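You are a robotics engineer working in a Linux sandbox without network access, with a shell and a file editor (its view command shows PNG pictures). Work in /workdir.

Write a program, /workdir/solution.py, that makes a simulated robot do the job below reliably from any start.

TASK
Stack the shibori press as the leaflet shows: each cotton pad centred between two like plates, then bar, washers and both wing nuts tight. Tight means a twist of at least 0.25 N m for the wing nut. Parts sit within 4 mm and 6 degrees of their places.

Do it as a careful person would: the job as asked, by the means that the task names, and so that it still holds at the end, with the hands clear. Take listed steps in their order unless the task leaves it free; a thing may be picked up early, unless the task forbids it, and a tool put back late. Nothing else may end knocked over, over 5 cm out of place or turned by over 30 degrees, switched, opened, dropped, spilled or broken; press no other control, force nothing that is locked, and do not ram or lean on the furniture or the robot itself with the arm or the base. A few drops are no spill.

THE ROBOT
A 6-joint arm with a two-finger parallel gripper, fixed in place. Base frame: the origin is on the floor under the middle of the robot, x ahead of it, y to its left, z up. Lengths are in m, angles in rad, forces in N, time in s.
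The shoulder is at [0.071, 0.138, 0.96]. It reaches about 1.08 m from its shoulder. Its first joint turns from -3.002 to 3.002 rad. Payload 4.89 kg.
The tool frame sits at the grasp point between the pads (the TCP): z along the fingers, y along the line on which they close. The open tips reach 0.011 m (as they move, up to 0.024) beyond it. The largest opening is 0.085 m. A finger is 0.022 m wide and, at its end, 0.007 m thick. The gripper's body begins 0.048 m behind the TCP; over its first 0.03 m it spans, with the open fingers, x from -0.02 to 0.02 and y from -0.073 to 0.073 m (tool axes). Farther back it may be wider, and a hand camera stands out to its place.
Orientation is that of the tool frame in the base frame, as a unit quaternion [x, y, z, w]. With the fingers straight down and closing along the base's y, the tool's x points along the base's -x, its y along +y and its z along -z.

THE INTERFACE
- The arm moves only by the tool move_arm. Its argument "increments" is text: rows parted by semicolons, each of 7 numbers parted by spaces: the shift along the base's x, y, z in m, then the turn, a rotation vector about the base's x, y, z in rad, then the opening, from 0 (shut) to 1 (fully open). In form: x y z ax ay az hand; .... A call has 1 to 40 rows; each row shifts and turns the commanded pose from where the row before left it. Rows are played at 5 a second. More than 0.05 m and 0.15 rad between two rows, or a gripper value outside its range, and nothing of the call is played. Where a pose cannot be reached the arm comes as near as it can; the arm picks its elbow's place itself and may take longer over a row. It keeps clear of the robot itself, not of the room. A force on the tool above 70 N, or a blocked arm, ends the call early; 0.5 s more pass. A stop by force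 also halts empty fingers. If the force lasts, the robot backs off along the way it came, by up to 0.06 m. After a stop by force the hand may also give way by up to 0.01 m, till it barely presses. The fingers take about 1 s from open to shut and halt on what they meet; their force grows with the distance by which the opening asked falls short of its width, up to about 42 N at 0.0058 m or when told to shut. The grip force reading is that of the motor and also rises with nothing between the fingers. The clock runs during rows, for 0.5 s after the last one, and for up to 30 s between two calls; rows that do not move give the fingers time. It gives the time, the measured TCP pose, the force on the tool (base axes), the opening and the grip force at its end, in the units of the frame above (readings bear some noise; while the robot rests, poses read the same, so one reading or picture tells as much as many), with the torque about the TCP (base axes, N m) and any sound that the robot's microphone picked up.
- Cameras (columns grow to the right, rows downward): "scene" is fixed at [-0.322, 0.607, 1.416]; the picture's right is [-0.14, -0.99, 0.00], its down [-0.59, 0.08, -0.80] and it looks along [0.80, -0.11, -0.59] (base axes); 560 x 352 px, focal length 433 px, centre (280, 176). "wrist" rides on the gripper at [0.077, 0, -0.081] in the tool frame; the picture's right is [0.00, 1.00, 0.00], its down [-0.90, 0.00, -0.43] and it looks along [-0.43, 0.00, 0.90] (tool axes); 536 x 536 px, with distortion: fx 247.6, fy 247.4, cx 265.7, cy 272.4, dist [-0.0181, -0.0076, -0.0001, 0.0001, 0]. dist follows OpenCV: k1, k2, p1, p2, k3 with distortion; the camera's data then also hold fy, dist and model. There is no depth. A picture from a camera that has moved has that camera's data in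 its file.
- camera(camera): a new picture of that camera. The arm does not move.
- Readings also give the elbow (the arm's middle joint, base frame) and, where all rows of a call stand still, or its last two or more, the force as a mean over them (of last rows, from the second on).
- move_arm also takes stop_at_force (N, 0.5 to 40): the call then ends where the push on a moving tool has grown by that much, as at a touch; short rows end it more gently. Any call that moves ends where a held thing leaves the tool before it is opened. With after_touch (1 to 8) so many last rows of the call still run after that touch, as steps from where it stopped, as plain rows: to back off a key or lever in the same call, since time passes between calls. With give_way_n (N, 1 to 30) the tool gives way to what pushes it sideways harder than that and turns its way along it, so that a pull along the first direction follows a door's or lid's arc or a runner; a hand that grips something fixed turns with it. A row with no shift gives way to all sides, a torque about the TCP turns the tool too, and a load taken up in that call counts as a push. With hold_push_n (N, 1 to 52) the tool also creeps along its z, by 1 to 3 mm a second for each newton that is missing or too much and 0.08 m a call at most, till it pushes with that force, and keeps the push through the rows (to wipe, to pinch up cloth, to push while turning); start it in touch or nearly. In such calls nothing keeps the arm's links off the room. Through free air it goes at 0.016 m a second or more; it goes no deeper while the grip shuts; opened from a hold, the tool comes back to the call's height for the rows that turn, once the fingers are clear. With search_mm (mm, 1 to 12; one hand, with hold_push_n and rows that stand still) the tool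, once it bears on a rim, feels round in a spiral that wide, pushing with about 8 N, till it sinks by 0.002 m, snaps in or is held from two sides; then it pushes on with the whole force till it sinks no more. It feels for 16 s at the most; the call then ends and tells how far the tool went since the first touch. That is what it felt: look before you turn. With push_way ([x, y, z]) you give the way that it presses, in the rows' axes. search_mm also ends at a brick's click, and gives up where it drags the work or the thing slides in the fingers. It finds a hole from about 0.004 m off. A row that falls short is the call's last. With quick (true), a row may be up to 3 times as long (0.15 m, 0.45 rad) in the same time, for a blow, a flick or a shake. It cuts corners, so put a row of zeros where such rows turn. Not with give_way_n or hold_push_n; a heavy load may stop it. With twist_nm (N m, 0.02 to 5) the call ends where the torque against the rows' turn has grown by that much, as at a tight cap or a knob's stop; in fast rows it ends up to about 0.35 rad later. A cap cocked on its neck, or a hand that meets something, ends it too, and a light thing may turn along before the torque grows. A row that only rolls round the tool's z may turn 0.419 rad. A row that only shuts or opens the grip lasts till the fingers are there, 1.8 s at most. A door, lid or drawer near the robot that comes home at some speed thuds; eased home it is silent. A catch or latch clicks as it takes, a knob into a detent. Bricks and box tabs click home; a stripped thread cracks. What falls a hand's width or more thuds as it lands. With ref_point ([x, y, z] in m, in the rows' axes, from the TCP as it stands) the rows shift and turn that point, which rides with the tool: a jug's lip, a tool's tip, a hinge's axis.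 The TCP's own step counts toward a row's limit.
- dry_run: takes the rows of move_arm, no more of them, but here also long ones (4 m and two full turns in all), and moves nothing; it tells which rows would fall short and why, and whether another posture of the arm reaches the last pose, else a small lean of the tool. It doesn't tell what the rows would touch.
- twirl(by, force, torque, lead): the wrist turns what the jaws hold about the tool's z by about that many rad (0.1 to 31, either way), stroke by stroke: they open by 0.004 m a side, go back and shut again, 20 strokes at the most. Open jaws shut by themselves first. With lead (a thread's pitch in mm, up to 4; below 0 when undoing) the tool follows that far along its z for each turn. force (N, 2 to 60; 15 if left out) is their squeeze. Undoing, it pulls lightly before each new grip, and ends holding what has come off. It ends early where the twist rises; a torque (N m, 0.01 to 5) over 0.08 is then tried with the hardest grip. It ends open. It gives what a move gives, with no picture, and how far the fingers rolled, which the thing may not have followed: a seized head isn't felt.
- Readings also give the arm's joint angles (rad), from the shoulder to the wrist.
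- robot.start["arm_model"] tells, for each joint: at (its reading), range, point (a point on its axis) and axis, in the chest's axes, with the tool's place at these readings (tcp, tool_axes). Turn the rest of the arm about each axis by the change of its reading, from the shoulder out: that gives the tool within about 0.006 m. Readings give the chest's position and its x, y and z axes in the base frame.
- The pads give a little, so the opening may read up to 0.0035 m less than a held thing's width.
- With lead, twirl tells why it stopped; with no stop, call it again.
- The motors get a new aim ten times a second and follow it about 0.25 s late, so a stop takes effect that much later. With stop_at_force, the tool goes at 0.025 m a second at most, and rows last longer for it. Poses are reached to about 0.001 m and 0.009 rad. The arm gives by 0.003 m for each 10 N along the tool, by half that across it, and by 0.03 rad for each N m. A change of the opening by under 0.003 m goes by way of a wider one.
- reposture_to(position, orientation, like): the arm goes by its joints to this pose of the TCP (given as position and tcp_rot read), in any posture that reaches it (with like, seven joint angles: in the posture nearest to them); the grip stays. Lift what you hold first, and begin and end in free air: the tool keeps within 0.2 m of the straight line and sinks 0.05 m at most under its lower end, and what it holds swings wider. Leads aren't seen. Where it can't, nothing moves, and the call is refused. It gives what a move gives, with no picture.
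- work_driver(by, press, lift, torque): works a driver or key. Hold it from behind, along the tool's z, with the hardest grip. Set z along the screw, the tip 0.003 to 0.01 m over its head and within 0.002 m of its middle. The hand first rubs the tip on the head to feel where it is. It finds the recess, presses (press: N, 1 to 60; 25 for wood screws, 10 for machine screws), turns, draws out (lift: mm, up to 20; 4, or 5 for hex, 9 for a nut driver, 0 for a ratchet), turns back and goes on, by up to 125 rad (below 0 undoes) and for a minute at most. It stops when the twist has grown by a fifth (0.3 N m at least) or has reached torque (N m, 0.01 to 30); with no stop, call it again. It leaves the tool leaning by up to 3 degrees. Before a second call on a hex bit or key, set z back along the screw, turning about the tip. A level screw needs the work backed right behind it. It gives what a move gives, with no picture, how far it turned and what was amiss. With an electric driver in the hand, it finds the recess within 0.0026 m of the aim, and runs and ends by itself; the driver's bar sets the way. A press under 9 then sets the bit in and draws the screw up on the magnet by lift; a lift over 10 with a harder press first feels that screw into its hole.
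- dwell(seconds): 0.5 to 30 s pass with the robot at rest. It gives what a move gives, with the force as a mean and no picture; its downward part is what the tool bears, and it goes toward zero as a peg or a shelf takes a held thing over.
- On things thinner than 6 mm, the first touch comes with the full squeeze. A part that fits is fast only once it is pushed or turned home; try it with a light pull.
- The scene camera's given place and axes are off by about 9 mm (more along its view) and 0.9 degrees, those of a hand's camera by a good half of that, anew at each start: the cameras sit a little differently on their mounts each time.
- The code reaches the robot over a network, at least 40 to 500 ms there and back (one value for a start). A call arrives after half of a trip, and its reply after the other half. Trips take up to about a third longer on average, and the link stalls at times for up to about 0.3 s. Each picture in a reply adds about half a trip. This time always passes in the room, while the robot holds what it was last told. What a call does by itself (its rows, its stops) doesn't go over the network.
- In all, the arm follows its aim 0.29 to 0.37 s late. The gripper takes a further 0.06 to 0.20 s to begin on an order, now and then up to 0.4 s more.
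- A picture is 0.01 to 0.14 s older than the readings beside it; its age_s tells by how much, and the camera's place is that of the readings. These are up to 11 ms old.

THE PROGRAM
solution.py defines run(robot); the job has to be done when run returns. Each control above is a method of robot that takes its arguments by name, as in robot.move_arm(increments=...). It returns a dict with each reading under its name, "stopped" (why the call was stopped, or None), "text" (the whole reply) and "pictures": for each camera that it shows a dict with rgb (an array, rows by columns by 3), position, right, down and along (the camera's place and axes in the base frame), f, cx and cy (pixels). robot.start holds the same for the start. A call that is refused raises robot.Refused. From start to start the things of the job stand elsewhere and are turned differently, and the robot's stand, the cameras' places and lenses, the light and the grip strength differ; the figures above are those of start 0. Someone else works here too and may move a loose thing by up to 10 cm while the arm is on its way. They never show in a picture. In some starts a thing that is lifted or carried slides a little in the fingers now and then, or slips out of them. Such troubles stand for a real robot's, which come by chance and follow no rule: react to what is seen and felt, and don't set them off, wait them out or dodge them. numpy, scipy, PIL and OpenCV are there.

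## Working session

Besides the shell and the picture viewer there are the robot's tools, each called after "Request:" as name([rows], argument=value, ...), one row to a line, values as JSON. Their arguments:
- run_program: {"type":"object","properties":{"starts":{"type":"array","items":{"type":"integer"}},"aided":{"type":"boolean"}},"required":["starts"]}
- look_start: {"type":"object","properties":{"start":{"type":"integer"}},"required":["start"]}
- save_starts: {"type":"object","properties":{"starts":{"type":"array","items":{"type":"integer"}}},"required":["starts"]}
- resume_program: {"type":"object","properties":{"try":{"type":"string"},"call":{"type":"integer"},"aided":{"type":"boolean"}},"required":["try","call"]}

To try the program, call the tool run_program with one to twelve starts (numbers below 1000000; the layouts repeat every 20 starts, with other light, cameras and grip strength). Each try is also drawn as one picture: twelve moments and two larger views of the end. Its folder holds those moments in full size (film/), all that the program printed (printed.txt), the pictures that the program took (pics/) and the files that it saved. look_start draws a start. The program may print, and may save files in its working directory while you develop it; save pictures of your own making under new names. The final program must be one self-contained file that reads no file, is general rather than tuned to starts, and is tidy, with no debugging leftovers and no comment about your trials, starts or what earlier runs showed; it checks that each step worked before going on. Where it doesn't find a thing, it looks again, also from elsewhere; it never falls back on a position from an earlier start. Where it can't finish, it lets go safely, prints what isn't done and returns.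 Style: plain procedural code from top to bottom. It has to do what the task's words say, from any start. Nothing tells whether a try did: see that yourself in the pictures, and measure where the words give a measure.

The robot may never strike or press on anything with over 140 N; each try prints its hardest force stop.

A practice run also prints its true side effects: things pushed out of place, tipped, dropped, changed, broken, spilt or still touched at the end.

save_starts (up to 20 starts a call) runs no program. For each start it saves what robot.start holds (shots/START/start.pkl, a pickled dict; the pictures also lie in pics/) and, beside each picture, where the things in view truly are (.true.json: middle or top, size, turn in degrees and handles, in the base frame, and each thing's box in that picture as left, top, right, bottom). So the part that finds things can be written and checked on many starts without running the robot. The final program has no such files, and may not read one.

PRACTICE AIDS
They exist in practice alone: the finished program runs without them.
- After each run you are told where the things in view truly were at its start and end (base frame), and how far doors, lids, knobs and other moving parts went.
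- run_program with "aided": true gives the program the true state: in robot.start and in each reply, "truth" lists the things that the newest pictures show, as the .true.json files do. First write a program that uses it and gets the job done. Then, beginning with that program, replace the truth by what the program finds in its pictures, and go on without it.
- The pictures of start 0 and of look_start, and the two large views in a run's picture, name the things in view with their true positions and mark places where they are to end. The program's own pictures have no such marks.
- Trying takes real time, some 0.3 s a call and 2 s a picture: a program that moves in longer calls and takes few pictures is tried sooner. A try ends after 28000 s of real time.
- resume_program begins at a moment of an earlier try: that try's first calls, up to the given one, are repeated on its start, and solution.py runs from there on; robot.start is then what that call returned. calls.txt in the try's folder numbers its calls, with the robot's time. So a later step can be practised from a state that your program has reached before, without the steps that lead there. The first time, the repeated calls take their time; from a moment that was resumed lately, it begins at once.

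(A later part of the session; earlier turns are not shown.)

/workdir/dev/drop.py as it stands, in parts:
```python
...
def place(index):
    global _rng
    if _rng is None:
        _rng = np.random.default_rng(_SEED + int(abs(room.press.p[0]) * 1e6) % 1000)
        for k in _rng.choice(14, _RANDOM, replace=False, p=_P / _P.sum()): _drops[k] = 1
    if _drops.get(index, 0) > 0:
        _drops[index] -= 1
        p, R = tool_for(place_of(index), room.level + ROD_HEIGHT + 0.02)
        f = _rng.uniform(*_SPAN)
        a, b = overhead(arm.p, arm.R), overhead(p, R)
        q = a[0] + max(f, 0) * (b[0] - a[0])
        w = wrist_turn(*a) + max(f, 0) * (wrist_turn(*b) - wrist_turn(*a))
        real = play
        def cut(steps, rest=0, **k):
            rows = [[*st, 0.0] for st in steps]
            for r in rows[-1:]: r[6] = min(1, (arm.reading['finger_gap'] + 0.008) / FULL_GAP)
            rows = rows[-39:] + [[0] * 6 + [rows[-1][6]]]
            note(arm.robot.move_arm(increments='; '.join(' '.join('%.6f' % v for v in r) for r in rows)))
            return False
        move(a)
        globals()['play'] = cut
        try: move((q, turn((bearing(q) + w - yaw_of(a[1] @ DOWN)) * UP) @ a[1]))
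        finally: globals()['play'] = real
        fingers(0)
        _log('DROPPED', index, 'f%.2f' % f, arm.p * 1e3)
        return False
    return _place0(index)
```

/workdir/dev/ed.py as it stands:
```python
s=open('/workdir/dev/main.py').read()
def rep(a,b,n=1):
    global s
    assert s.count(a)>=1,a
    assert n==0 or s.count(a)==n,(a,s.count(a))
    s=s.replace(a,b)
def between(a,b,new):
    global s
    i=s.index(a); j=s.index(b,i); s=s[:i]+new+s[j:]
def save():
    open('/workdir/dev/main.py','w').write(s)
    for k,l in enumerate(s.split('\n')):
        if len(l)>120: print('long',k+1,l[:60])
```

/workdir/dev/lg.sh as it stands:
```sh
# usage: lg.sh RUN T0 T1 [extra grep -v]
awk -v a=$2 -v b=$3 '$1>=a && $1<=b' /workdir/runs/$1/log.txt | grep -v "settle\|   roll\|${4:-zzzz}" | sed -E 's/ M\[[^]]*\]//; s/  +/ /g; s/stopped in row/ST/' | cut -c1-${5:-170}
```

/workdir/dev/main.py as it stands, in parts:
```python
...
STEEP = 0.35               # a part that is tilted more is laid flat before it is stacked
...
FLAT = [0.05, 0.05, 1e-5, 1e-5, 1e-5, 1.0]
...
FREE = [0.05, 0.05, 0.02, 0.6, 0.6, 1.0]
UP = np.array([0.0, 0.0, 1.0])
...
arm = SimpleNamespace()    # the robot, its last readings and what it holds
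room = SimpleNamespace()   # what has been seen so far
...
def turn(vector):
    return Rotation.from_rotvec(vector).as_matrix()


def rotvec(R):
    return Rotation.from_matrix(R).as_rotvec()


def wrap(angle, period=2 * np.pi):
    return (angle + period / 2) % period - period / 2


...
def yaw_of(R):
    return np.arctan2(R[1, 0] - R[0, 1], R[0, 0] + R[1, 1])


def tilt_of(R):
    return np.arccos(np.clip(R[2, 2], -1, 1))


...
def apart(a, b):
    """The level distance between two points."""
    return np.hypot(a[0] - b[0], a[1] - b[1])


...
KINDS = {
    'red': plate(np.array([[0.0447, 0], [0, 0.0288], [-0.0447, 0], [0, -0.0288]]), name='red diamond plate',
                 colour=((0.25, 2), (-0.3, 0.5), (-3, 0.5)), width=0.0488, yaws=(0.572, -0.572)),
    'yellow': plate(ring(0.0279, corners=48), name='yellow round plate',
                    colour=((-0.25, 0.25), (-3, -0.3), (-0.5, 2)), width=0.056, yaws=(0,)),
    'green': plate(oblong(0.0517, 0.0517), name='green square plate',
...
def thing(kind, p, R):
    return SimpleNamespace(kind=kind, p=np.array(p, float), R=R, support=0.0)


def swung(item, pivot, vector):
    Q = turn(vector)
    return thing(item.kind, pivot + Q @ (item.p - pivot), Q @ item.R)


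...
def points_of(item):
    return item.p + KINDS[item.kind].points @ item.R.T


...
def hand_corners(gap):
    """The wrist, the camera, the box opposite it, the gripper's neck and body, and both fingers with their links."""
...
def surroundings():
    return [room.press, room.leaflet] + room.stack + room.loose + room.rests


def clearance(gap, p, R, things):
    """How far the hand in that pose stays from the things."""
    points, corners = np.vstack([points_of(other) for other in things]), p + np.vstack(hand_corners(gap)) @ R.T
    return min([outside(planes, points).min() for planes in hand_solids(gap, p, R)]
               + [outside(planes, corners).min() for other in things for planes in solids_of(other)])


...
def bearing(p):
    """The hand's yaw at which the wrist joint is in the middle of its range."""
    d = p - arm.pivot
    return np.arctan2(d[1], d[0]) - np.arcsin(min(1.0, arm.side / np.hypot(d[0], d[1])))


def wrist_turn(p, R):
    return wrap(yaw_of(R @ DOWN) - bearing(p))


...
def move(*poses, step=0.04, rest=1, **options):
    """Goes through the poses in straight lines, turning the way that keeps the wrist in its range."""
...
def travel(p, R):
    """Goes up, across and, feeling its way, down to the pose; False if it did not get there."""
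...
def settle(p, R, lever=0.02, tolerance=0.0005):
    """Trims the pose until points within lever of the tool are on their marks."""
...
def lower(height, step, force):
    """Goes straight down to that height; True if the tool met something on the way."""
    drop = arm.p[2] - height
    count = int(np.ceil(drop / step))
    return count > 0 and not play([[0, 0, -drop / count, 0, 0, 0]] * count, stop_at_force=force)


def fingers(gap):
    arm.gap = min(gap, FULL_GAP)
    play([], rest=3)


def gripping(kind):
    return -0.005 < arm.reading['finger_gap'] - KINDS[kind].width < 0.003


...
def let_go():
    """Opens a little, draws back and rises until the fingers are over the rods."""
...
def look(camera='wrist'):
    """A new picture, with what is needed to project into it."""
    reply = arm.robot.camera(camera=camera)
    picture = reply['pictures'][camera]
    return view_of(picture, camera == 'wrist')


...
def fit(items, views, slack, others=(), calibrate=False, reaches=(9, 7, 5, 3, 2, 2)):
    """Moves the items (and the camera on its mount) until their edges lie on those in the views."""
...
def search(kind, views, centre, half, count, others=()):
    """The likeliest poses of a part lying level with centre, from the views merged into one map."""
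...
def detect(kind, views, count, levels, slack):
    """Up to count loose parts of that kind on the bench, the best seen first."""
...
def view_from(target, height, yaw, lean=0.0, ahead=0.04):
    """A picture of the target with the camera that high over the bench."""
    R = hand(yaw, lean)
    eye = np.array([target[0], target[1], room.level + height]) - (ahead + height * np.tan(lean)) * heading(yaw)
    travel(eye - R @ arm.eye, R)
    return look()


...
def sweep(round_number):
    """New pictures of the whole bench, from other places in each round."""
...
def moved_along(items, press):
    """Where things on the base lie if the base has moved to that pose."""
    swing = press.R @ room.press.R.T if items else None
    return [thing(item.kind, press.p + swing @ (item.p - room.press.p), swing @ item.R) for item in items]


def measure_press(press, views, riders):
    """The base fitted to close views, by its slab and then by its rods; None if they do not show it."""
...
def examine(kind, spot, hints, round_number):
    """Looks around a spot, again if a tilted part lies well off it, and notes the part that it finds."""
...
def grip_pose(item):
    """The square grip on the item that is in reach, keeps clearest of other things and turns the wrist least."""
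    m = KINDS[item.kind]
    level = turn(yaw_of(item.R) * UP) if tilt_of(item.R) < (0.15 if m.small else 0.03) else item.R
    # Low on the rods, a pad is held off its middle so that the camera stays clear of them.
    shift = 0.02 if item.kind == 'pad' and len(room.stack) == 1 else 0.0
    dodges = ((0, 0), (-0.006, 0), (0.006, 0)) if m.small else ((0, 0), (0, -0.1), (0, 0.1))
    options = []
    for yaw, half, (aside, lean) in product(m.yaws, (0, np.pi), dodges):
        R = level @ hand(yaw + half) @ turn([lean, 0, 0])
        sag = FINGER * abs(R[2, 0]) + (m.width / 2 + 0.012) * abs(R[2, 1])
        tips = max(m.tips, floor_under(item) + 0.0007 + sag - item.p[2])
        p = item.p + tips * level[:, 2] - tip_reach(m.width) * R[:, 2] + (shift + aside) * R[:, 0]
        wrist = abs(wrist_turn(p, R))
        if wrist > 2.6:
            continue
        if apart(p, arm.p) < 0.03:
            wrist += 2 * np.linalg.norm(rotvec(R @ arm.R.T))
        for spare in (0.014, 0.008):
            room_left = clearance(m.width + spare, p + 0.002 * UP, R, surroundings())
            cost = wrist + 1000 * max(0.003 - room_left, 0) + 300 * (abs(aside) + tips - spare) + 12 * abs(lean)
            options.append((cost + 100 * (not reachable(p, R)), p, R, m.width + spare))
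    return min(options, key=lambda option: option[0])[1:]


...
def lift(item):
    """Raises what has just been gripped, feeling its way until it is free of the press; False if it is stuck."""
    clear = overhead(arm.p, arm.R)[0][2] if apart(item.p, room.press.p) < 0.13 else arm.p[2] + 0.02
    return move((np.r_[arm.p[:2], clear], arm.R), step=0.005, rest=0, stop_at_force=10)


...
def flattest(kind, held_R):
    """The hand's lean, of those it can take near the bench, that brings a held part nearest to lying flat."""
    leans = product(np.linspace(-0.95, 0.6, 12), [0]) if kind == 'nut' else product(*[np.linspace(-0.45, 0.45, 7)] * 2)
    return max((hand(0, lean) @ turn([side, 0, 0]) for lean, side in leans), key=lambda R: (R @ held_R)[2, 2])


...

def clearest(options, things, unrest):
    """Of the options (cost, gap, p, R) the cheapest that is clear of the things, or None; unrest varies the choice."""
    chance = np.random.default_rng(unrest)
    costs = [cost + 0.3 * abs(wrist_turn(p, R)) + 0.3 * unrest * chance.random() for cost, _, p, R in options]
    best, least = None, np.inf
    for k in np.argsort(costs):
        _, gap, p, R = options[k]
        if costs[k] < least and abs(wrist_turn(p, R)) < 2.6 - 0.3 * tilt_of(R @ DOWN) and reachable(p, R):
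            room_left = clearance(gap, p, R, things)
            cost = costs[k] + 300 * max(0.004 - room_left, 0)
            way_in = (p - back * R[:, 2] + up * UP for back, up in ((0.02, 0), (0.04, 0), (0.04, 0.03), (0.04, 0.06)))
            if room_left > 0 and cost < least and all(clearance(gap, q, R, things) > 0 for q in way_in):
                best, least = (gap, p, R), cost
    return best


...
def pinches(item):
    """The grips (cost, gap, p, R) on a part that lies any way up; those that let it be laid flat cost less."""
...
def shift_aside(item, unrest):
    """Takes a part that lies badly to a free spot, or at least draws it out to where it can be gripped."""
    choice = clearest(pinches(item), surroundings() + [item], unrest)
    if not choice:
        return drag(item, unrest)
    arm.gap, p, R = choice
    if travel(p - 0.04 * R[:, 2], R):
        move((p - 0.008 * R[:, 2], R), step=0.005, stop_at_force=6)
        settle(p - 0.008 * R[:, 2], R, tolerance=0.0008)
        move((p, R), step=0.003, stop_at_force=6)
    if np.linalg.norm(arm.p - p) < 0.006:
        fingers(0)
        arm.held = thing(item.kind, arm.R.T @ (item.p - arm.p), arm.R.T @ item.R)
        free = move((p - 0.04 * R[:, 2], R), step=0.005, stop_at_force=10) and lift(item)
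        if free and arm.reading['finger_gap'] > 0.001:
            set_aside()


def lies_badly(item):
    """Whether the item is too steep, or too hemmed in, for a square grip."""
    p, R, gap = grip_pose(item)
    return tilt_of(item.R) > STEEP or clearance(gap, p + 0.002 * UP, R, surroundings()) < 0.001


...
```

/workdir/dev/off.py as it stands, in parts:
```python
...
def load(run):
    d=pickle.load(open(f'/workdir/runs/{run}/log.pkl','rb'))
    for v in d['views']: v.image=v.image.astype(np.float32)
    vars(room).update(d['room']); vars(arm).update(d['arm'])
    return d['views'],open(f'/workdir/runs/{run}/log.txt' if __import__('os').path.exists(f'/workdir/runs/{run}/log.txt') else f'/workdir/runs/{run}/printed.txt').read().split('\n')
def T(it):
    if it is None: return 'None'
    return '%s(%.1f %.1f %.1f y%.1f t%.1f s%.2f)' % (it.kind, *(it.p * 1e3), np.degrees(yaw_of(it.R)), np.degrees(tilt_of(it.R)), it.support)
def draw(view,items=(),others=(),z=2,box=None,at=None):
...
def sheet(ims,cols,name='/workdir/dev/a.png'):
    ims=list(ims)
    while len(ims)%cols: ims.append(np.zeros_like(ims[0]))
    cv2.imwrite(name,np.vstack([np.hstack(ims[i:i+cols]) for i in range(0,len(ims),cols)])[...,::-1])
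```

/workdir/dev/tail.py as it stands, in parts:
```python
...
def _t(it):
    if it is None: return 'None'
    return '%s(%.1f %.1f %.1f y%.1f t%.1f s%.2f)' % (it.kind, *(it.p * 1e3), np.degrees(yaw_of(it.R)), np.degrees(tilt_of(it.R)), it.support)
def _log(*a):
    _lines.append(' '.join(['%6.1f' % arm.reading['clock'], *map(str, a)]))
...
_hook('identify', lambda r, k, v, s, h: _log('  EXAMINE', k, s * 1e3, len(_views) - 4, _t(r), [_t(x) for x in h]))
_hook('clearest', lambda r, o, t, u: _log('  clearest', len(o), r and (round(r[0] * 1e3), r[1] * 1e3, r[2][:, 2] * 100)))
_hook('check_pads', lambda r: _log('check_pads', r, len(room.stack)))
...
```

```bash
cd /workdir; cat > dev/u1.py <<'E'
from off import *
V,L=load('025_start53')
print(len(V),T(room.press),[T(x) for x in room.stack])
sheet([draw(V[i],[room.press],room.stack,z=1) for i in (107,109,111,116,117,118)],3)
E
cd dev; python3 u1.py
```

```text
156 base(479.6 571.1 748.6 y-45.0 t0.0 s0.00) ['red(480.4 571.2 770.6 y-44.9 t0.0 s1.04)', 'pad(478.5 570.9 778.6 y134.9 t0.0 s0.68)', 'red(479.6 571.2 792.6 y-45.1 t0.0 s1.00)', 'yellow(478.8 570.8 800.6 y-44.9 t0.0 s0.95)', 'pad(479.6 571.0 808.6 y-45.6 t0.0 s0.73)', 'yellow(478.9 570.6 822.6 y-44.9 t0.0 s0.99)', 'green(479.2 571.2 830.6 y-44.9 t0.0 s0.99)', 'pad(479.0 571.3 838.6 y-45.5 t0.0 s0.74)', 'green(478.0 572.4 852.6 y-45.1 t0.0 s0.87)', 'bar(480.6 571.3 860.6 y-44.7 t0.0 s0.96)']
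```

View /workdir/dev/a.png

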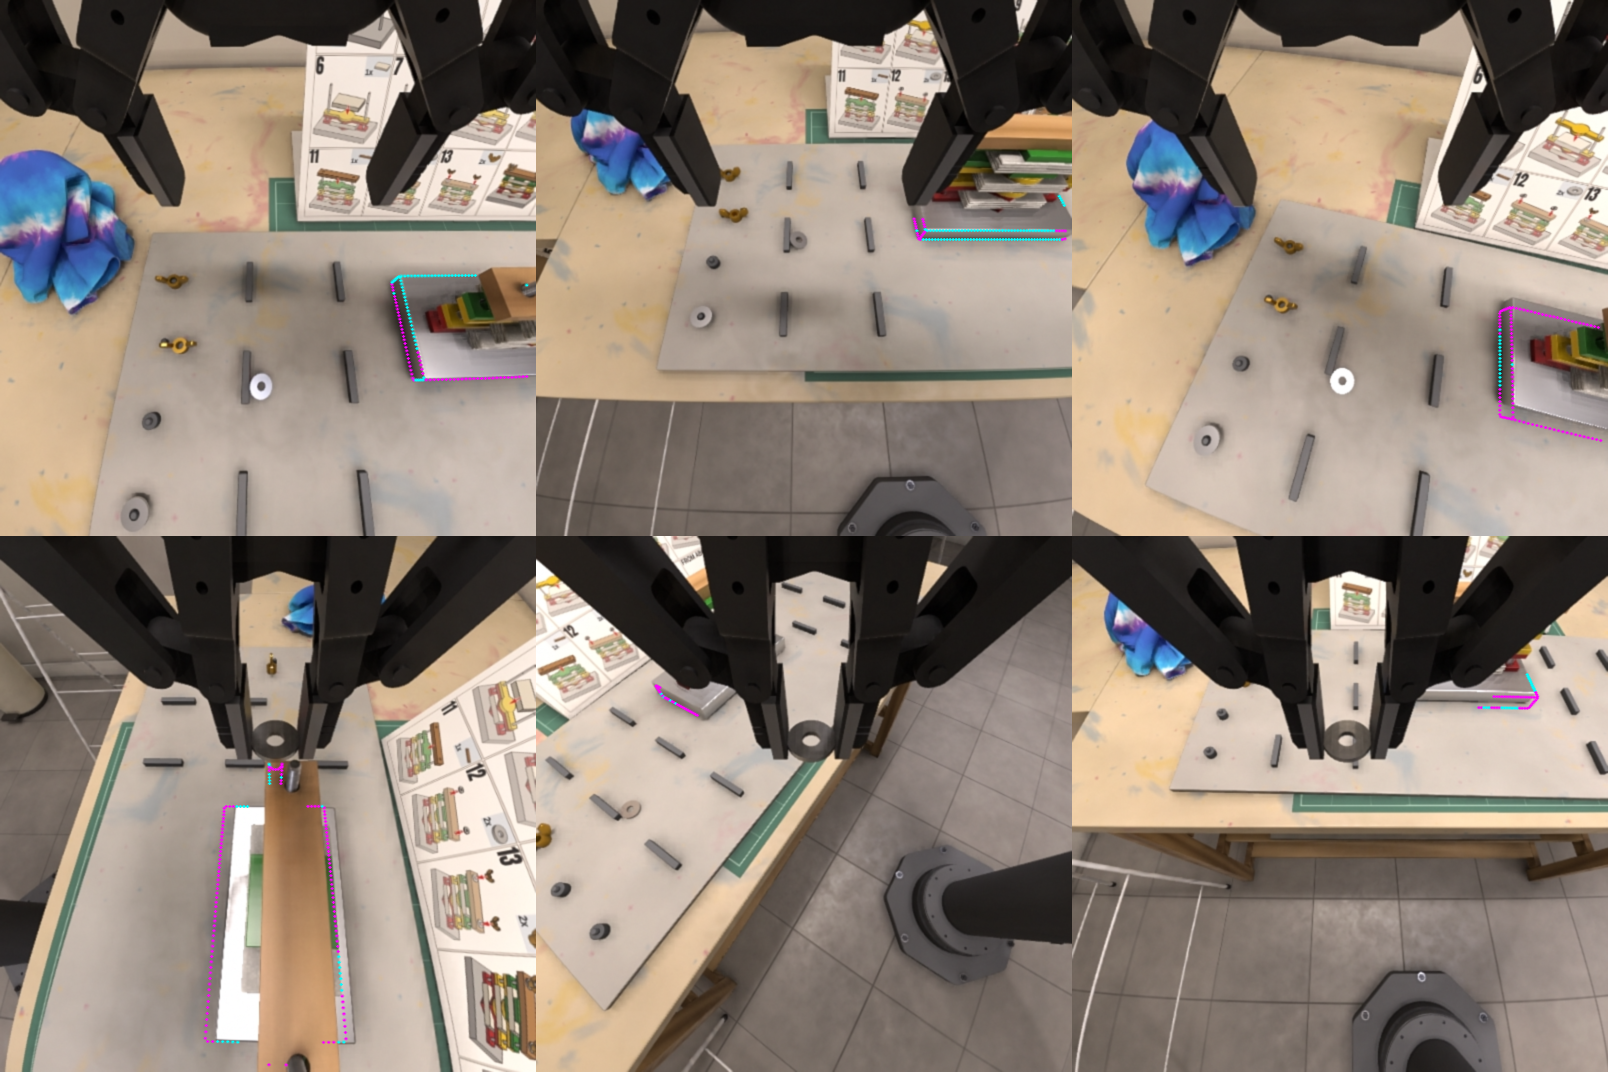

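```bash
cd /workdir; for r in 52 54 58; do echo == $r; t=$(grep DROPPED runs/025_start$r/log.txt | tail -1 | awk '{print $1}'); awk -v t=$t '$1>=t' runs/025_start$r/log.txt | grep "DROPPED\|EXAMINE\|clearest\|set_aside\|shift_aside\|lower\|drag\|pick\|PICK" | sed -E 's/ M\[[^]]*\]//; s/  +/ /g; s/stopped in row/ST/' | cut -c1-130 | head -26; done
```

```text
== 52
1341.8 DROPPED 13 f0.01 [367. 688.7 953.2]
1359.0 EXAMINE nut [366.7 687.2 953. ] 106 nut(385.2 717.9 760.9 y86.7 t121.1 s0.61) []
1359.0 clearest 291 (54, array([401.5, 716.6, 774.2]), array([-56.3, 4.7, -82.5]))
1424.3 lower True p[459.7 578.7 774. ] F[-0.5 1.1 0.9] gap38.4 ST 17: the force on the tool changed by as much 
1426.0 set_aside None p[459.8 579.5 773.9] F[-1.1 0.3 0.7] gap63.0 
1426.0 shift_aside None p[459.8 579.5 773.9] F[-1.1 0.3 0.7] gap63.0 
1443.9 EXAMINE nut [447.8 567.8 954.5] 110 nut(472.2 593.3 758.5 y131.6 t113.2 s0.51) []
1443.9 clearest 193 (54, array([484.4, 606.4, 774.2]), array([-37.3, -42.4, -82.5]))
1503.0 lower True p[456.8 579.6 776.3] F[0.8 0.4 0.7] gap38.4 ST 18: the force on the tool changed by as much 
1504.8 set_aside None p[456.8 579.6 776.3] F[ 0.2 0. -0.4] gap63.2 
1504.8 shift_aside None p[456.8 579.6 776.3] F[ 0.2 0. -0.4] gap63.2 
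1522.3 EXAMINE nut [446.1 567.2 952.4] 114 nut(469.0 595.3 761.1 y158.8 t121.5 s0.60) []
1522.3 clearest 291 (54, array([475. , 610.3, 774.2]), array([-20.9, -52.4, -82.5]))
1580.9 lower True p[457.4 579.7 774.2] F[0.7 0.3 0.3] gap38.7 ST 17: the force on the tool changed by as much 
1582.9 set_aside None p[457.3 579.7 774.2] F[1. 0. 0.2] gap63.2 
1582.9 shift_aside None p[457.3 579.7 774.2] F[1. 0. 0.2] gap63.2 
1600.3 EXAMINE nut [446.7 567.4 955. ] 118 nut(470.5 594.0 760.4 y129.7 t120.4 s0.56) []
1600.3 clearest 228 (54, array([483.7, 606.1, 774.2]), array([-41.3, -38.5, -82.5]))
1658.6 lower True p[457.3 582. 776.4] F[ 0.2 -0.2 0.8] gap38.3 ST 18: the force on the tool changed by as much 
1660.6 set_aside None p[457.3 582. 776.4] F[-0.4 0.1 -0.4] gap63.3 
1660.6 shift_aside None p[457.3 582. 776.4] F[-0.4 0.1 -0.4] gap63.3 
1678.0 EXAMINE nut [446.1 568. 953.1] 122 nut(468.3 596.1 758.2 y138.1 t112.3 s0.52) []
1678.0 clearest 219 (54, array([479.2, 610.4, 774.2]), array([-33.3, -45.6, -82.5]))
1734.3 lower True p[459.4 579.4 777. ] F[ 0.8 -0.1 1.5] gap38.3 ST 18: the force on the tool changed by as much 
1736.3 set_aside None p[459.4 579.4 777. ] F[-0.4 -0.4 0. ] gap63.2 
1736.3 shift_aside None p[459.4 579.4 777. ] F[-0.4 -0.4 0. ] gap63.2 
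== 54
1325.0 DROPPED 12 f0.71 [484.6 486. 953. ]
1344.4 EXAMINE nut [484.6 485.9 954.2] 113 nut(502.9 475.3 761.3 y36.0 t121.8 s0.66) []
1344.4 clearest 279 (54, array([505.8, 471.4, 772.5]), array([ 0., 0., -100.]))
1411.0 lower True p[354.6 545.2 773.9] F[-0.7 0.2 0.1] gap38.4 ST 15: the force on the tool changed by as much 
1412.8 set_aside None p[354.6 545.2 773.9] F[-0.5 -1.2 -0.3] gap63.4 
1412.8 shift_aside None p[354.6 545.2 773.9] F[-0.5 -1.2 -0.3] gap63.4 
1430.6 EXAMINE nut [343. 532.8 953.2] 117 nut(363.1 554.6 761.2 y132.5 t120.9 s0.60) []
1430.6 clearest 285 (54, array([375. , 565.9, 774.6]), array([-40.7, -39.2, -82.5]))
1492.2 lower True p[354. 542.8 775.4] F[-1.2 -0.2 0.8] gap38.4 ST 18: the force on the tool changed by as much 
1494.0 set_aside None p[354. 542.8 775.4] F[-0.1 1. -0.5] gap63.4 
1494.0 shift_aside None p[354. 542.8 775.4] F[-0.1 1. -0.5] gap63.4 
1511.8 EXAMINE nut [341.6 530.8 953.6] 121 nut(365.8 556.1 759.4 y128.9 t115.6 s0.55) []
1511.8 clearest 188 (54, array([378.7, 568. , 774.6]), array([-40.8, -39.1, -82.5]))
1577.2 lower True p[353.3 543.3 775.6] F[ 0.1 -0.3 -0.2] gap38.5 ST 20: the force on the tool changed by as much 
1579.2 set_aside None p[353.4 543.3 775.7] F[0.3 0.2 0.2] gap63.6 
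1579.2 shift_aside None p[353.4 543.3 775.7] F[0.3 0.2 0.2] gap63.6 
1597.0 EXAMINE nut [342. 530.5 954.5] 125 nut(365.2 556.5 761.2 y141.7 t122.2 s0.60) []
1597.0 clearest 246 (54, array([376.1, 570.4, 774.6]), array([-34.8, -44.4, -82.5]))
1659.3 lower True p[353.8 544.5 776.1] F[-1. -0.2 0.7] gap38.5 ST 18: the force on the tool changed by as much 
1661.1 set_aside None p[353.8 544.5 776.1] F[0.5 0.3 1. ] gap63.5 
1661.1 shift_aside None p[353.8 544.5 776.1] F[0.5 0.3 1. ] gap63.5 
1678.8 EXAMINE nut [340.8 531.6 954.3] 129 nut(365.9 557.0 761.4 y131.6 t121.4 s0.56) []
1678.8 clearest 292 (54, array([377.9, 568. , 774.6]), array([-41.4, -38.4, -82.5]))
1739.2 lower True p[355.3 543.7 774.3] F[-0.6 -0.4 0.1] gap38.5 ST 18: the force on the tool changed by as much 
1741.0 set_aside None p[355.3 543.7 774.4] F[0.5 0.2 0.1] gap63.3 
1741.0 shift_aside None p[355.3 543.7 774.4] F[0.5 0.2 0.1] gap63.3 
== 58
1185.4 DROPPED 12 f0.70 [399. 574.5 952.5]
1203.3 EXAMINE nut [399. 574.3 953. ] 103 nut(389.2 568.6 760.9 y48.0 t121.7 s0.60) []
1203.3 clearest 294 (54, array([398.7, 559.8, 773.8]), array([ 21.6, -20.1, -95.5]))
1267.0 lower True p[323.2 586.2 775.3] F[ 0.8 0.3 -0.6] gap38.3 ST 18: the force on the tool changed by as much 
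1268.8 set_aside None p[323.2 586.2 775.3] F[ 0.6 0.1 -0.8] gap63.4 
1268.8 shift_aside None p[323.2 586.2 775.3] F[ 0.6 0.1 -0.8] gap63.4 
1286.2 EXAMINE nut [310.3 573.9 953.5] 107 nut(318.7 582.8 759.4 y131.1 t115.6 s0.54) []
1286.2 clearest 286 (54, array([331.9, 595.2, 773.8]), array([-40.7, -39.1, -82.5]))
1350.8 lower True p[315. 575.6 776.4] F[0.1 0.1 0.9] gap38.9 ST 17: the force on the tool changed by as much 
1352.8 set_aside None p[315. 575.7 776.4] F[-0.8 0.1 0.6] gap63.6 
1352.8 shift_aside None p[315. 575.7 776.4] F[-0.8 0.1 0.6] gap63.6 
1369.9 EXAMINE nut [302.1 563.5 953.1] 111 nut(325.1 590.0 758.1 y127.4 t113.4 s0.52) []
1369.9 clearest 201 (54, array([333.2, 597.7, 773.8]), array([-20.5, -21.3, -95.5]))
1431.8 lower True p[314.3 575. 774. ] F[0.2 0.8 0.8] gap38.7 ST 17: the force on the tool changed by as much 
1433.5 set_aside None p[314.3 575. 774. ] F[ 1. 0.7 -0.1] gap63.4 
1433.5 shift_aside None p[314.3 575. 774. ] F[ 1. 0.7 -0.1] gap63.4 
1450.9 EXAMINE nut [305.2 561.5 953.4] 115 nut(323.2 587.0 760.0 y148.0 t118.7 s0.54) []
1450.9 clearest 270 (54, array([331.8, 601.3, 773.8]), array([-28.9, -48.5, -82.5]))
1515.4 lower True p[388.5 649.5 775. ] F[-0.6 -0.4 0.2] gap38.5 ST 18: the force on the tool changed by as much 
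1517.3 set_aside None p[388.5 649.5 775. ] F[ 0.6 0.5 -0.1] gap63.5 
1517.3 shift_aside None p[388.5 649.5 775. ] F[ 0.6 0.5 -0.1] gap63.5 
1534.5 EXAMINE nut [375.2 637.3 952.6] 119 nut(399.1 662.6 759.8 y128.6 t117.8 s0.54) []
1534.5 clearest 257 (54, array([412.3, 674.9, 773.8]), array([-40.6, -39.2, -82.5]))
1568.6 shift_aside None p[420.2 683. 854.1] F[-0.1 -0.1 0.3] gap54.4 
1575.4 EXAMINE nut [420.8 682.1 867.5] 123 nut(399.2 661.7 757.8 y137.3 t111.9 s0.61) []
1575.4 clearest 233 (54, array([411.7, 674.7, 773.8]), array([-39.2, -40.6, -82.5]))
```

```bash
cd /workdir; for r in runs/02[45]_start* runs/01[5-9]_start* runs/020_start*; do [ -f $r/log.txt ] && grep "EXAMINE nut\|clearest\|shift_aside\|place 1[23]\|lower True" $r/log.txt | awk -v r=$r '/EXAMINE nut/{on=1} on{print}' | grep -v "^$" | sed -E 's/ M\[[^]]*\]//; s/  +/ /g; s/stopped in row.*//; s/F\[[^]]*\]//; s/EXAMINE nut \[[^]]*\]/EX/; s/array//g' | awk -v r=$r 'BEGIN{n=0} /EX|clearest|shift_aside/{ if(n==0) print "==",r; n++; if(n<=10) print}' | cut -c1-110; done | grep -A11 "start5[35679]\|start6\|start7\|024_\|01._\|020_" | head -120
```

```text
== runs/025_start56
1134.8 EX 94 nut(96.0 719.2 753.3 y-49.8 t35.7 s0.57) []
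1134.8 clearest 892 (32, ([ 86.1, 725.3, 776. ]), ([ 25.3, -15.3, -95.5]))
1205.0 shift_aside None p[175.5 582.5 775.3]  gap40.4 
1222.5 EX 98 nut(177.6 586.1 748.8 y42.0 t0.0 s0.65) []
1340.7 EX 106 nut(286.7 601.3 752.1 y-24.2 t24.2 s0.57) []
1340.7 clearest 1072 (32, ([293.5, 594.8, 773.9]), ([ 0., 0., -100.]))
1409.4 shift_aside None p[252.3 659.4 775.6]  gap40.1 
1426.8 EX 110 nut(253.4 661.4 748.8 y86.4 t0.0 s0.67) []
== runs/025_start57
1407.4 EX 115 nut(272.0 709.0 748.9 y151.7 t0.0 s0.69) []
== runs/025_start58
1203.3 EX 103 nut(389.2 568.6 760.9 y48.0 t121.7 s0.60) []
1203.3 clearest 294 (54, ([398.7, 559.8, 773.8]), ([ 21.6, -20.1, -95.5]))
1268.8 shift_aside None p[323.2 586.2 775.3]  gap63.4 
1286.2 EX 107 nut(318.7 582.8 759.4 y131.1 t115.6 s0.54) []
1286.2 clearest 286 (54, ([331.9, 595.2, 773.8]), ([-40.7, -39.1, -82.5]))
1352.8 shift_aside None p[315. 575.7 776.4]  gap63.6 
1369.9 EX 111 nut(325.1 590.0 758.1 y127.4 t113.4 s0.52) []
1369.9 clearest 201 (54, ([333.2, 597.7, 773.8]), ([-20.5, -21.3, -95.5]))
1433.5 shift_aside None p[314.3 575. 774. ]  gap63.4 
--
== runs/025_start59
1299.8 EX 104 nut(381.6 639.0 755.9 y163.0 t89.3 s0.61) []
1299.8 clearest 492 (27, ([401.6, 667.9, 775.2]), ([-22.5, -51.8, -82.5]))
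1336.8 shift_aside None p[408.2 684.6 826.9]  gap27.6 
1344.7 EX 108 nut(381.8 639.2 762.4 y164.5 t94.9 s0.63) []
1344.7 clearest 995 (54, ([382.3, 657.1, 774. ]), ([ -0.2, -29.6, -95.5]))
1414.4 shift_aside None p[588.2 221.9 772.2]  gap40.1 
1435.7 EX 112 nut(586.9 221.1 748.2 y-102.1 t0.0 s0.63) []
== runs/025_start60
1300.0 EX 97 nut(302.7 814.0 748.8 y52.6 t0.0 s0.59) []
1443.2 EX 105 nut(421.2 765.0 748.8 y28.6 t0.0 s0.64) []
== runs/025_start67
1249.7 EX 91 nut(386.2 560.1 748.5 y20.7 t0.0 s0.60) []
1249.7 clearest 1298 (25, ([364.6, 563.7, 787.2]), ([ 20.2, -21.6, -95.5]))
1295.3 shift_aside None p[363.4 565.4 795. ]  gap0.0 
1318.4 EX 95 nut(388.3 560.8 748.5 y22.5 t0.0 s0.54) []
1318.4 clearest 1298 (25, ([366.6, 563.7, 787.2]), ([ 20.9, -20.9, -95.5]))
1368.9 shift_aside None p[365.1 565.2 793.6]  gap0.0 
1390.4 EX 99 nut(390.5 562.4 748.5 y27.8 t0.0 s0.51) []
1390.4 clearest 1298 (25, ([368.6, 563.3, 787.2]), ([ 22.7, -18.9, -95.5]))
1438.1 shift_aside None p[367.8 564.2 795. ]  gap0.0 
1461.0 EX 103 nut(392.1 564.3 748.5 y32.6 t0.0 s0.58) []
== runs/025_start68
1364.5 EX 112 nut(549.7 557.1 748.6 y149.8 t0.0 s0.66) []
1364.5 clearest 1318 (54, ([551.5, 560.3, 774.5]), ([-14.9, -25.5, -95.5]))
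1427.0 shift_aside None p[467.5 661.1 775.3]  gap63.2 
1443.9 EX 116 nut(465.5 659.1 748.6 y-44.5 t0.0 s0.68) []
== runs/025_start70
1279.6 EX 111 nut(298.6 775.9 762.1 y39.6 t122.2 s0.62) []
1279.6 clearest 362 (54, ([308.6, 763.8, 774.4]), ([-35.9, 43.6, -82.5]))
1350.8 shift_aside None p[342.7 688.8 771.2]  gap63.7 
1370.9 EX 115 nut(352.3 689.6 748.6 y91.0 t0.0 s0.72) []
== runs/018_start28
 765.5 EX 7 None []
 797.0 EX 11 None []
 851.4 EX 21 None []
 882.3 EX 25 None []
 941.7 EX 35 None []
 975.8 EX 39 None []
1040.2 EX 49 None []
1075.2 EX 53 None []
1167.6 EX 64 nut(464.3 574.8 748.1 y29.8 t0.0 s0.68) ['nut(463.9 574.6 748.9 y29.9 t1.9 s0.69)']
1195.3 EX 68 None []
== runs/019_start28
 731.4 EX 1 nut(496.9 506.9 756.5 y-119.0 t93.0 s0.58) []
 794.8 EX 5 nut(489.9 500.1 757.8 y-109.1 t96.0 s0.61) []
 855.1 EX 9 nut(481.4 492.0 756.8 y-118.1 t93.9 s0.60) []
 912.4 EX 13 nut(481.5 491.8 756.6 y-117.6 t93.6 s0.61) []
 970.1 EX 17 nut(481.6 491.7 756.6 y-116.7 t94.1 s0.58) []
1032.3 EX 21 nut(467.8 485.8 760.5 y-104.8 t120.9 s0.68) []
1103.3 EX 25 nut(468.6 485.4 760.5 y-106.3 t120.8 s0.70) []
1172.2 EX 29 nut(469.2 486.1 760.5 y-105.5 t120.8 s0.65) []
1244.6 EX 33 nut(476.1 488.1 756.9 y-83.4 t93.7 s0.62) []
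1313.5 EX 37 nut(476.7 487.5 757.0 y-81.7 t93.5 s0.62) []
== runs/020_start33
1122.1 EX 67 nut(509.7 655.6 761.8 y34.2 t123.3 s0.61) []
1161.3 EX 71 nut(509.8 655.6 761.3 y35.2 t123.0 s0.59) ['nut(509.9 655.6 761.2 y34.8 t122.5 s0.58)']
1161.3 clearest 261 (34, ([525.1, 655. , 775.9]), ([-28.8, -6.8, -95.5]))
1225.8 shift_aside None p[356.3 761.7 786.5]  gap42.4 
1245.9 EX 75 nut(361.8 775.8 760.3 y75.0 t119.0 s0.56) []
1245.9 clearest 230 (54, ([379. , 770.4, 774.4]), ([-53.7, 17.3, -82.5]))
1315.1 shift_aside None p[345.7 765.6 771. ]  gap63.4 
1334.8 EX 79 nut(356.3 764.9 748.4 y89.2 t0.0 s0.56) []
```

```bash
cd /workdir/dev; cp main.py main_v5.py; cat > u2.py <<'E'
from off import *
import time
V,L=load('025_start53')
true=None
sw=V[123:129]; close=V[120:123]
for name,views in (('sweep',sw),('close',close),('one',V[116:117])):
  for others in ([],):
    t=time.time()
    gs=search('base',views,room.centre,(0.55,0.3),3)
    for g in gs:
        a=T(g); fit([g],views,FLAT,[],reaches=(6,4,3,2,2)); b=T(g)
        r=measure_press(thing('base',g.p,g.R),close,room.stack)
        print(name,a,b,T(r))
    print(time.time()-t)
for dx,dy,da in product((-0.012,0,0.012),(-0.012,0,0.012),(0,)):
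    g=thing('base',room.press.p+room.press.R@[dx,dy,0],room.press.R)
    r=measure_press(g,close,room.stack); print(dx,dy,T(g),T(r))
E
python3 u2.py; python3 -c "
import pickle;d=pickle.load(open('/workdir/shots/0/start.pkl','rb'));print(d['arm_model']['range'])"
```

```text
sweep base(524.1 791.9 748.6 y-45.1 t0.0 s0.00) base(524.1 791.7 748.6 y-46.1 t0.0 s0.25) None
sweep base(167.0 753.4 748.6 y44.9 t0.0 s0.00) base(167.5 752.3 748.6 y43.8 t0.0 s0.13) None
sweep base(647.2 250.8 748.6 y44.9 t0.0 s0.00) base(648.4 251.5 748.6 y43.7 t0.0 s0.15) None
3.801124334335327
close base(336.4 519.9 748.6 y-45.1 t0.0 s0.00) base(337.2 521.1 748.6 y-46.2 t0.0 s0.12) None
close base(191.7 672.1 748.6 y-45.1 t0.0 s0.00) base(190.2 674.8 748.6 y-46.4 t0.0 s0.15) None
close base(422.9 429.6 748.6 y131.2 t0.0 s0.00) base(423.1 430.6 748.6 y133.1 t0.0 s0.10) None
2.5421254634857178
one base(157.9 507.7 748.6 y-45.1 t0.0 s0.00) base(158.4 506.9 748.6 y-45.0 t0.0 s0.42) None
one base(340.0 523.4 748.6 y-45.1 t0.0 s0.00) base(339.9 523.0 748.6 y-46.2 t0.0 s0.19) None
one base(433.7 525.1 748.6 y-45.1 t0.0 s0.00) base(431.1 525.4 748.6 y-46.0 t0.0 s0.20) None
1.7406718730926514
-0.012 -0.012 base(461.6 570.0 748.6 y-44.3 t0.0 s0.05) None
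-0.012 0 base(471.2 579.2 748.6 y-44.5 t0.0 s0.06) None
-0.012 0.012 base(479.5 586.9 748.6 y-46.1 t0.0 s0.41) None
0 -0.012 base(469.5 560.6 748.6 y-45.6 t0.0 s0.12) None
0 0 base(479.6 572.8 748.6 y-45.1 t0.0 s0.22) None
0 0.012 base(487.1 579.0 748.6 y-46.2 t0.0 s0.69) base(487.0 578.3 748.6 y-45.8 t0.0 s0.00)
0.012 -0.012 base(479.8 553.0 748.6 y-43.8 t0.0 s0.06) None
0.012 0 base(488.3 562.7 748.6 y-43.7 t0.0 s0.07) None
0.012 0.012 base(493.6 572.2 748.6 y-46.2 t0.0 s0.42) None
[[-2.96706, 2.96706], [-1.65806, 1.95477], [0.0, 0.0], [0.03491, 2.86234], [-1.15192, 4.76475], [-2.96706, 2.96706], [-3.05433, 3.05433]]
```

```bash
cd /workdir/dev; cat > e7.py <<'E'
from ed import *
between('def find_press(views, riders):','def press_unmoved','''def press_guesses(views, riders):
    """Where the base may be, the likeliest first: where it shows, where it was, or under the parts that hide it."""
    guesses = detect('base', views, 1, [0.0], FLAT)
    if room.press:
        guesses.append(thing('base', room.press.p, room.press.R))
    for rider in [item for item in riders if not KINDS[item.kind].small][-2:]:
        top, = search(rider.kind, views, rider.p, (0.22, 0.22), 1)
        fit([top], views, FLAT)
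        guesses.append(thing('base', np.r_[top.p[:2], room.level], top.R))
    for guess in guesses:
        fit([guess], views, FLAT, moved_along(riders, guess), reaches=(5, 3, 2))
    return sorted(guesses, key=lambda guess: -guess.support)


def find_press(views, riders):
    """Finds the base in the views, or in new ones, and measures it from three sides; the riders move with it."""
    for round_number in range(4):
        for guess in press_guesses(views, riders)[:2]:
            side = bearing(guess.p) + wrap(yaw_of(guess.R) + np.pi / 2 - bearing(guess.p), np.pi)
            close = [view_from(guess.p, 0.285, side + swing, ahead=0.07) for swing in (-1.0, 0.0, 1.0)]
            press = measure_press(guess, close, riders)
            if press:
                for item, moved in zip(riders, moved_along(riders, press)):
                    item.p, item.R = moved.p, moved.R
                room.press = press
                return
        views = sweep(round_number)
    raise RuntimeError('the press base was not found')


''')
save()
E
python3 e7.py; cat > u2.py <<'E'
from off import *
import time
V,L=load('025_start53')
sw=V[123:129]; close=V[120:123]
P0=room.press; S0=room.stack
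for d,a in (((0,0,0),0),((0.05,-0.06,0),0.3),((-0.07,0.07,0),-0.4)):
  new=thing('base',P0.p+d,turn(a*UP)@P0.R); room.press=P0; room.stack=moved_along(S0,new); room.press=new
  for name,views in (('sweep',sw),('close',close),('one',V[116:117])):
    print(name,[T(g) for g in press_guesses(views,room.stack)])
# other stack heights: views from check_pads in natural runs
for run,idx in (('025_start51',[(32,36)]),):
    V,L=load(run)
    print([T(x) for x in room.stack])
    P0=thing('base',[0.5165,0.5705,room.level],turn(np.radians(-135)*UP))
    print([l for l in L if 'PRESS b' in l][:1])
E
python3 u2.py
```

```text
sweep ['base(487.8 577.8 748.6 y-46.2 t0.0 s0.61)', 'base(480.1 570.6 748.6 y-45.0 t0.0 s0.24)', 'base(295.3 483.3 748.6 y-44.9 t0.0 s0.06)']
close ['base(488.2 577.8 748.6 y-46.1 t0.0 s0.70)', 'base(487.1 577.3 748.6 y132.9 t0.0 s0.42)', 'base(479.7 572.5 748.6 y-45.1 t0.0 s0.20)']
one ['base(486.8 578.8 748.6 y-46.2 t0.0 s0.68)', 'base(158.4 506.9 748.6 y-45.0 t0.0 s0.55)', 'base(480.5 572.6 748.6 y-46.6 t0.0 s0.34)', 'base(357.0 528.2 748.6 y-45.4 t0.0 s0.04)']
sweep ['base(487.7 577.8 748.6 y-46.2 t0.0 s0.61)', 'base(530.9 512.0 748.6 y-28.1 t0.0 s0.09)', 'base(295.3 483.3 748.6 y-44.9 t0.0 s0.06)']
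close ['base(488.2 577.8 748.6 y-46.1 t0.0 s0.71)', 'base(487.3 576.4 748.6 y132.6 t0.0 s0.40)', 'base(530.2 510.7 748.6 y-27.3 t0.0 s0.06)']
one ['base(486.8 578.8 748.6 y-46.2 t0.0 s0.68)', 'base(158.4 506.9 748.6 y-45.0 t0.0 s0.55)', 'base(530.3 510.1 748.6 y-29.6 t0.0 s0.06)', 'base(357.0 528.1 748.6 y-45.3 t0.0 s0.04)']
sweep ['base(487.7 577.8 748.6 y-46.2 t0.0 s0.61)', 'base(410.0 641.5 748.6 y-67.3 t0.0 s0.08)', 'base(295.3 483.3 748.6 y-44.9 t0.0 s0.06)']
close ['base(488.2 577.8 748.6 y-46.1 t0.0 s0.71)', 'base(487.1 577.5 748.6 y132.9 t0.0 s0.45)', 'base(410.7 641.1 748.6 y-68.9 t0.0 s0.07)']
one ['base(486.8 578.8 748.6 y-46.2 t0.0 s0.68)', 'base(158.4 506.9 748.6 y-45.0 t0.0 s0.55)', 'base(412.1 641.0 748.6 y-67.5 t0.0 s0.07)', 'base(357.0 528.1 748.6 y-45.4 t0.0 s0.04)']
['red(550.6 582.1 770.4 y-136.6 t0.0 s1.03)', 'pad(550.4 581.6 778.4 y-137.0 t0.0 s0.96)', 'red(551.1 583.0 792.4 y-136.4 t0.0 s1.03)']
['  76.4 PRESS base(517.9 571.8 748.4 y-133.3 t0.0 s0.00)']
```

```bash
cd /workdir/dev; cat > u3.py <<'E'
from off import *
import glob
n=0
for run in ('025_start56','025_start59','025_start60','025_start67','025_start70'):
    V,L=load(run); P0=room.press; S0=room.stack; last=None; done=set()
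    for l in L:
        w=l.split()
        if len(w)>2 and w[1]=='pic': last=int(w[2])
        if len(w)>2 and w[1]=='check_pads' and int(w[3]) not in done and int(w[3])>1:
            k=int(w[3]); done.add(k)
            room.press=P0; new=thing('base',P0.p+[0.05,-0.06,0],turn(0.3*UP)@P0.R); room.stack=moved_along(S0[:k],new); room.press=new
            out=[]
            for views in (V[last-3:last+1],V[last-3:last-2]):
                gs=press_guesses(views,room.stack)[:2]
                out.append(['%.0f/%.2f'%(apart(g.p,P0.p)*1e3,g.support) for g in gs])
            print(run,k,out,flush=True)
E
timeout 550 python3 u3.py
```

```text
025_start56 3 [['0/0.57', '0/0.57'], ['1/0.44', '1/0.44']]
025_start56 4 [['0/0.59', '0/0.59'], ['0/0.53', '0/0.53']]
025_start56 5 [['0/0.60', '0/0.60'], ['1/0.50', '77/0.06']]
025_start56 10 [['1/0.55', '1/0.55'], ['1/0.52', '116/0.20']]
025_start59 6 [['0/0.54', '0/0.54'], ['1/0.54', '0/0.50']]
025_start59 7 [['0/0.55', '1/0.55'], ['1/0.37', '0/0.37']]
025_start59 8 [['1/0.53', '1/0.53'], ['1/0.40', '113/0.10']]
025_start59 9 [['1/0.52', '0/0.52'], ['1/0.47', '160/0.10']]
025_start59 10 [['1/0.54', '103/0.20'], ['1/0.50', '99/0.22']]
025_start60 5 [['0/0.57', '0/0.57'], ['1/0.49', '34/0.12']]
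025_start60 7 [['0/0.54', '0/0.54'], ['1/0.45', '1/0.45']]
025_start60 9 [['0/0.52', '0/0.52'], ['1/0.47', '1/0.47']]
025_start60 10 [['0/0.55', '33/0.23'], ['1/0.48', '68/0.10']]
025_start67 3 [['0/0.56', '0/0.56'], ['1/0.48', '0/0.47']]
025_start67 6 [['0/0.56', '0/0.56'], ['1/0.48', '0/0.46']]
025_start67 10 [['0/0.52', '100/0.15'], ['1/0.46', '98/0.15']]
025_start70 4 [['0/0.63', '0/0.63'], ['1/0.57', '1/0.56']]
025_start70 7 [['0/0.59', '0/0.59'], ['1/0.53', '1/0.53']]
025_start70 8 [['0/0.63', '0/0.63'], ['1/0.57', '1/0.54']]
025_start70 9 [['0/0.60', '74/0.11'], ['1/0.61', '179/0.13']]
025_start70 10 [['0/0.58', '28/0.11'], ['1/0.64', '78/0.06']]
```

```bash
cd /workdir/dev; cat > e8.py <<'E'
from ed import *
rep('''def gripping(kind):''','''def close_fingers():
    """Shuts the fingers a little at a time; False, with them open again, if they push against something fixed."""
    opening = arm.gap
    while arm.gap > max(arm.reading['finger_gap'] - 0.004, 0):
        fingers(max(arm.gap - 0.005, 0))
        if np.hypot(*arm.reading['contact_force'][:2]) > 9:
            fingers(opening)
            return False
    fingers(0)
    return True


def gripping(kind):''')
rep('''        if wrist > 2.6:
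            continue
''','''        if wrist > 2.6 or lean and tips + m.width / 2 * abs(lean) > m.height - 0.003:
            continue
''')
rep('''            room_left = clearance(m.width + spare, p + 0.002 * UP, R, surroundings())
''','''            room_left = min(clearance(gap, p + 0.002 * UP, R, surroundings()) for gap in (m.width + spare, m.width))
''')
rep('''    fingers(0)
    if not gripping(item.kind):
        return False
''','''    if not close_fingers() or not gripping(item.kind):
        return False
''')
rep('''    return tilt_of(item.R) > STEEP or clearance(gap, p + 0.002 * UP, R, surroundings()) < 0.001
''','''    room_left = min(clearance(opening, p + 0.002 * UP, R, surroundings()) for opening in (gap, KINDS[item.kind].width))
    return tilt_of(item.R) > STEEP or room_left < 0.001
''')
rep('''def clearest(options, things, unrest):
    """Of the options (cost, gap, p, R) the cheapest that is clear of the things, or None; unrest varies the choice."""
''','''def clearest(options, things, unrest, gripped=()):
    """Of the options (cost, gap, p, R) the cheapest that is clear of the things, or None; unrest varies the choice."""
    before = [*things, *gripped]
''')
rep('''            room_left = clearance(gap, p, R, things)
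''','''            room_left = min(clearance(gap, p, R, before), clearance(max(gap - 0.019, 0), p, R, things))
''')
rep('''all(clearance(gap, q, R, things) > 0 for q in way_in)''','''all(clearance(gap, q, R, before) > 0 for q in way_in)''')
rep('''clearest(pinches(item), surroundings() + [item], unrest)''','''clearest(pinches(item), surroundings(), unrest, [item])''')
rep('''    if np.linalg.norm(arm.p - p) < 0.006:
        fingers(0)
''','''    if np.linalg.norm(arm.p - p) < 0.006 and close_fingers():
''')
save()
E
python3 e8.py; sed -i "s/_hook('clearest', lambda r, o, t, u:/_hook('close_fingers', lambda r: None if r else _log('  CLOSE FAILED', _state()))\n_hook('clearest', lambda r, o, t, u, g=():/" tail.py; cat t23.py | head -30; python3 t23.py 2>&1 | tail -30; grep -n "1430.6\|1431\|143[0-9]\.\|142[0-9]\." ../runs/025_start54/calls.txt
```

```text
from off import *
import glob,os
for f in sorted(glob.glob('/workdir/runs/014_*/log.pkl')+glob.glob('/workdir/runs/020_*/log.pkl')):
    run=f.split('/')[-2]
    V,L=load(run); del V
    stock=[l for l in L if 'STOCK' in l][0]
    items=[thing(k,np.array([a,b,c],float)/1e3,turn(np.radians(float(y))*UP)) for k,a,b,c,y in re.findall(r'(\w+)\((\S+) (\S+) (\S+) y(\S+)',stock)]
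    room.rests=[thing('rests',[*i.p[:2],room.level],i.R) for i in items if i.kind in PLATES]; room.leaflet=thing('leaflet',room.centre,turn(room.yaw*UP))
    items.sort(key=lambda i: apart(i.p,room.press.p)); room.loose=items; room.stack=[]; out=[]
    arm.p=np.array([0,0,2.])
    for i,(k,_) in enumerate(ORDER):
        it=[x for x in room.loose if x.kind==k]
        if not it: break
        it=it[0]; room.loose=[x for x in room.loose if x is not it]
        p,R,g=grip_pose(it)
        cs=[(clearance(g,p+0.002*UP,R,[o])*1e3,o.kind,o) for o in surroundings()]
        c=min(cs,key=lambda c:c[0])
        if c[0]<8:
            pts=points_of(c[2]); per=[outside(pl,pts).min()*1e3 for pl in hand_solids(g,p+0.002*UP,R)]
            print(run,i,k,'gap%.0f'%(g*1e3),'%.1f'%c[0],c[1],np.array(per), (it.p-room.press.p)@room.press.R*1e3)
        room.stack.append(place_of(i))
014_start20 1 pad gap70 6.2 yellow [127.1  85.1  90.1  82.1  62.1  87.2   6.2  88.2  22.5] [349.4 -18.8   0.4]
014_start28 9 bar gap50 3.8 base [50.9 78.2 73.9 56.5 34.3 60.   3.8 68.2 25.2] [ -7.1 -93.9   0.5]
014_start29 9 bar gap50 7.8 base [54.5 89.4 77.3 51.9 30.8 60.8  7.8 69.3 24. ] [ 26.8 -99.3   0.2]
536:536 1423.3 s move_arm
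537:537 1423.5 s camera
538:538 1427.0 s move_arm
539:539 1427.1 s camera
540:540 1430.6 s move_arm
541:541 1430.7 s camera
```

```bash
cd /workdir/dev; cat > b4.py <<'E'
def _inhand(tag):
    v=look(); h=v.held; v.held=None
    gs=[swung(h,h.p+0.016*h.R[:,2],a*h.R[:,0]) for a in (-0.6,-0.3,0,0.3,0.6)]
    for g in gs: fit([g],[v],FREE)
    g=max(gs,key=lambda g:g.support)
    _log('INHAND',tag,len(_views)-1,'exp',_t(h),'fit',_t(g),'d',h.R.T@(g.p-h.p)*1e3,np.degrees(rotvec(h.R.T@g.R)))
    v.held=h
    return g
def body():
    room.loose=[x for x in room.loose if tilt_of(x.R)<STEEP]
    spot=np.array([0.363,0.555,0.76])
    for trial in range(4):
        room.loose=[x for x in room.loose if apart(x.p,spot)>0.1]
        examine('nut',spot,[],0)
        item=room.loose.pop(0)
        if tilt_of(item.R)<STEEP: break
        arm.gap,p,R=clearest(pinches(item),surroundings(),0,[item])
        travel(p-0.04*R[:,2],R)
        move((p-0.008*R[:,2],R),step=0.005,stop_at_force=6)
        settle(p-0.008*R[:,2],R,tolerance=0.0008)
        move((p,R),step=0.003,stop_at_force=6)
        _log('at',(arm.p-p)*1e3)
        arm.held=thing(item.kind,arm.R.T@(item.p-arm.p),arm.R.T@item.R)
        _inhand('open')
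        close_fingers()
        _inhand('closed')
        move((p-0.04*R[:,2],R),step=0.005,stop_at_force=10); lift(item)
        _inhand('lifted')
        attitude=flattest('nut',arm.held.R)
        attitude=turn(-yaw_of(attitude@arm.held.R)*UP)@attitude
        rests=min(room.rests,key=lambda r:apart(r.p,spot))
        R=max((turn(s*UP)@rests.R@attitude for s in (0,np.pi)),key=lambda R:-abs(wrist_turn(rests.p,R)))
        pts=points_of(arm.held)@R.T
        p=rests.p-np.r_[pts.mean(0)[:2],pts[:,2].min()]
        travel(p+0.03*UP,R)
        g=_inhand('turned')
        if trial%2==0:
            lower(p[2]-0.03,0.002,4)
        else:
            low=min(points_of(g)[:,2].min(),(arm.p+np.vstack(hand_corners(0.038))@arm.R.T)[:,2].min())
            lower(arm.p[2]-(low-room.level)+0.001,0.002,4)
        _log('planned',p*1e3)
        _inhand('down')
        fingers(arm.reading['finger_gap']+0.025)
        _inhand('released')
        let_go(); spot=rests.p
    examine('nut',spot,[],0)
E
python3 resume.py 025_start54 b4.py; cd ..; python3 -c "import solution"
```

```text
(no output)
```

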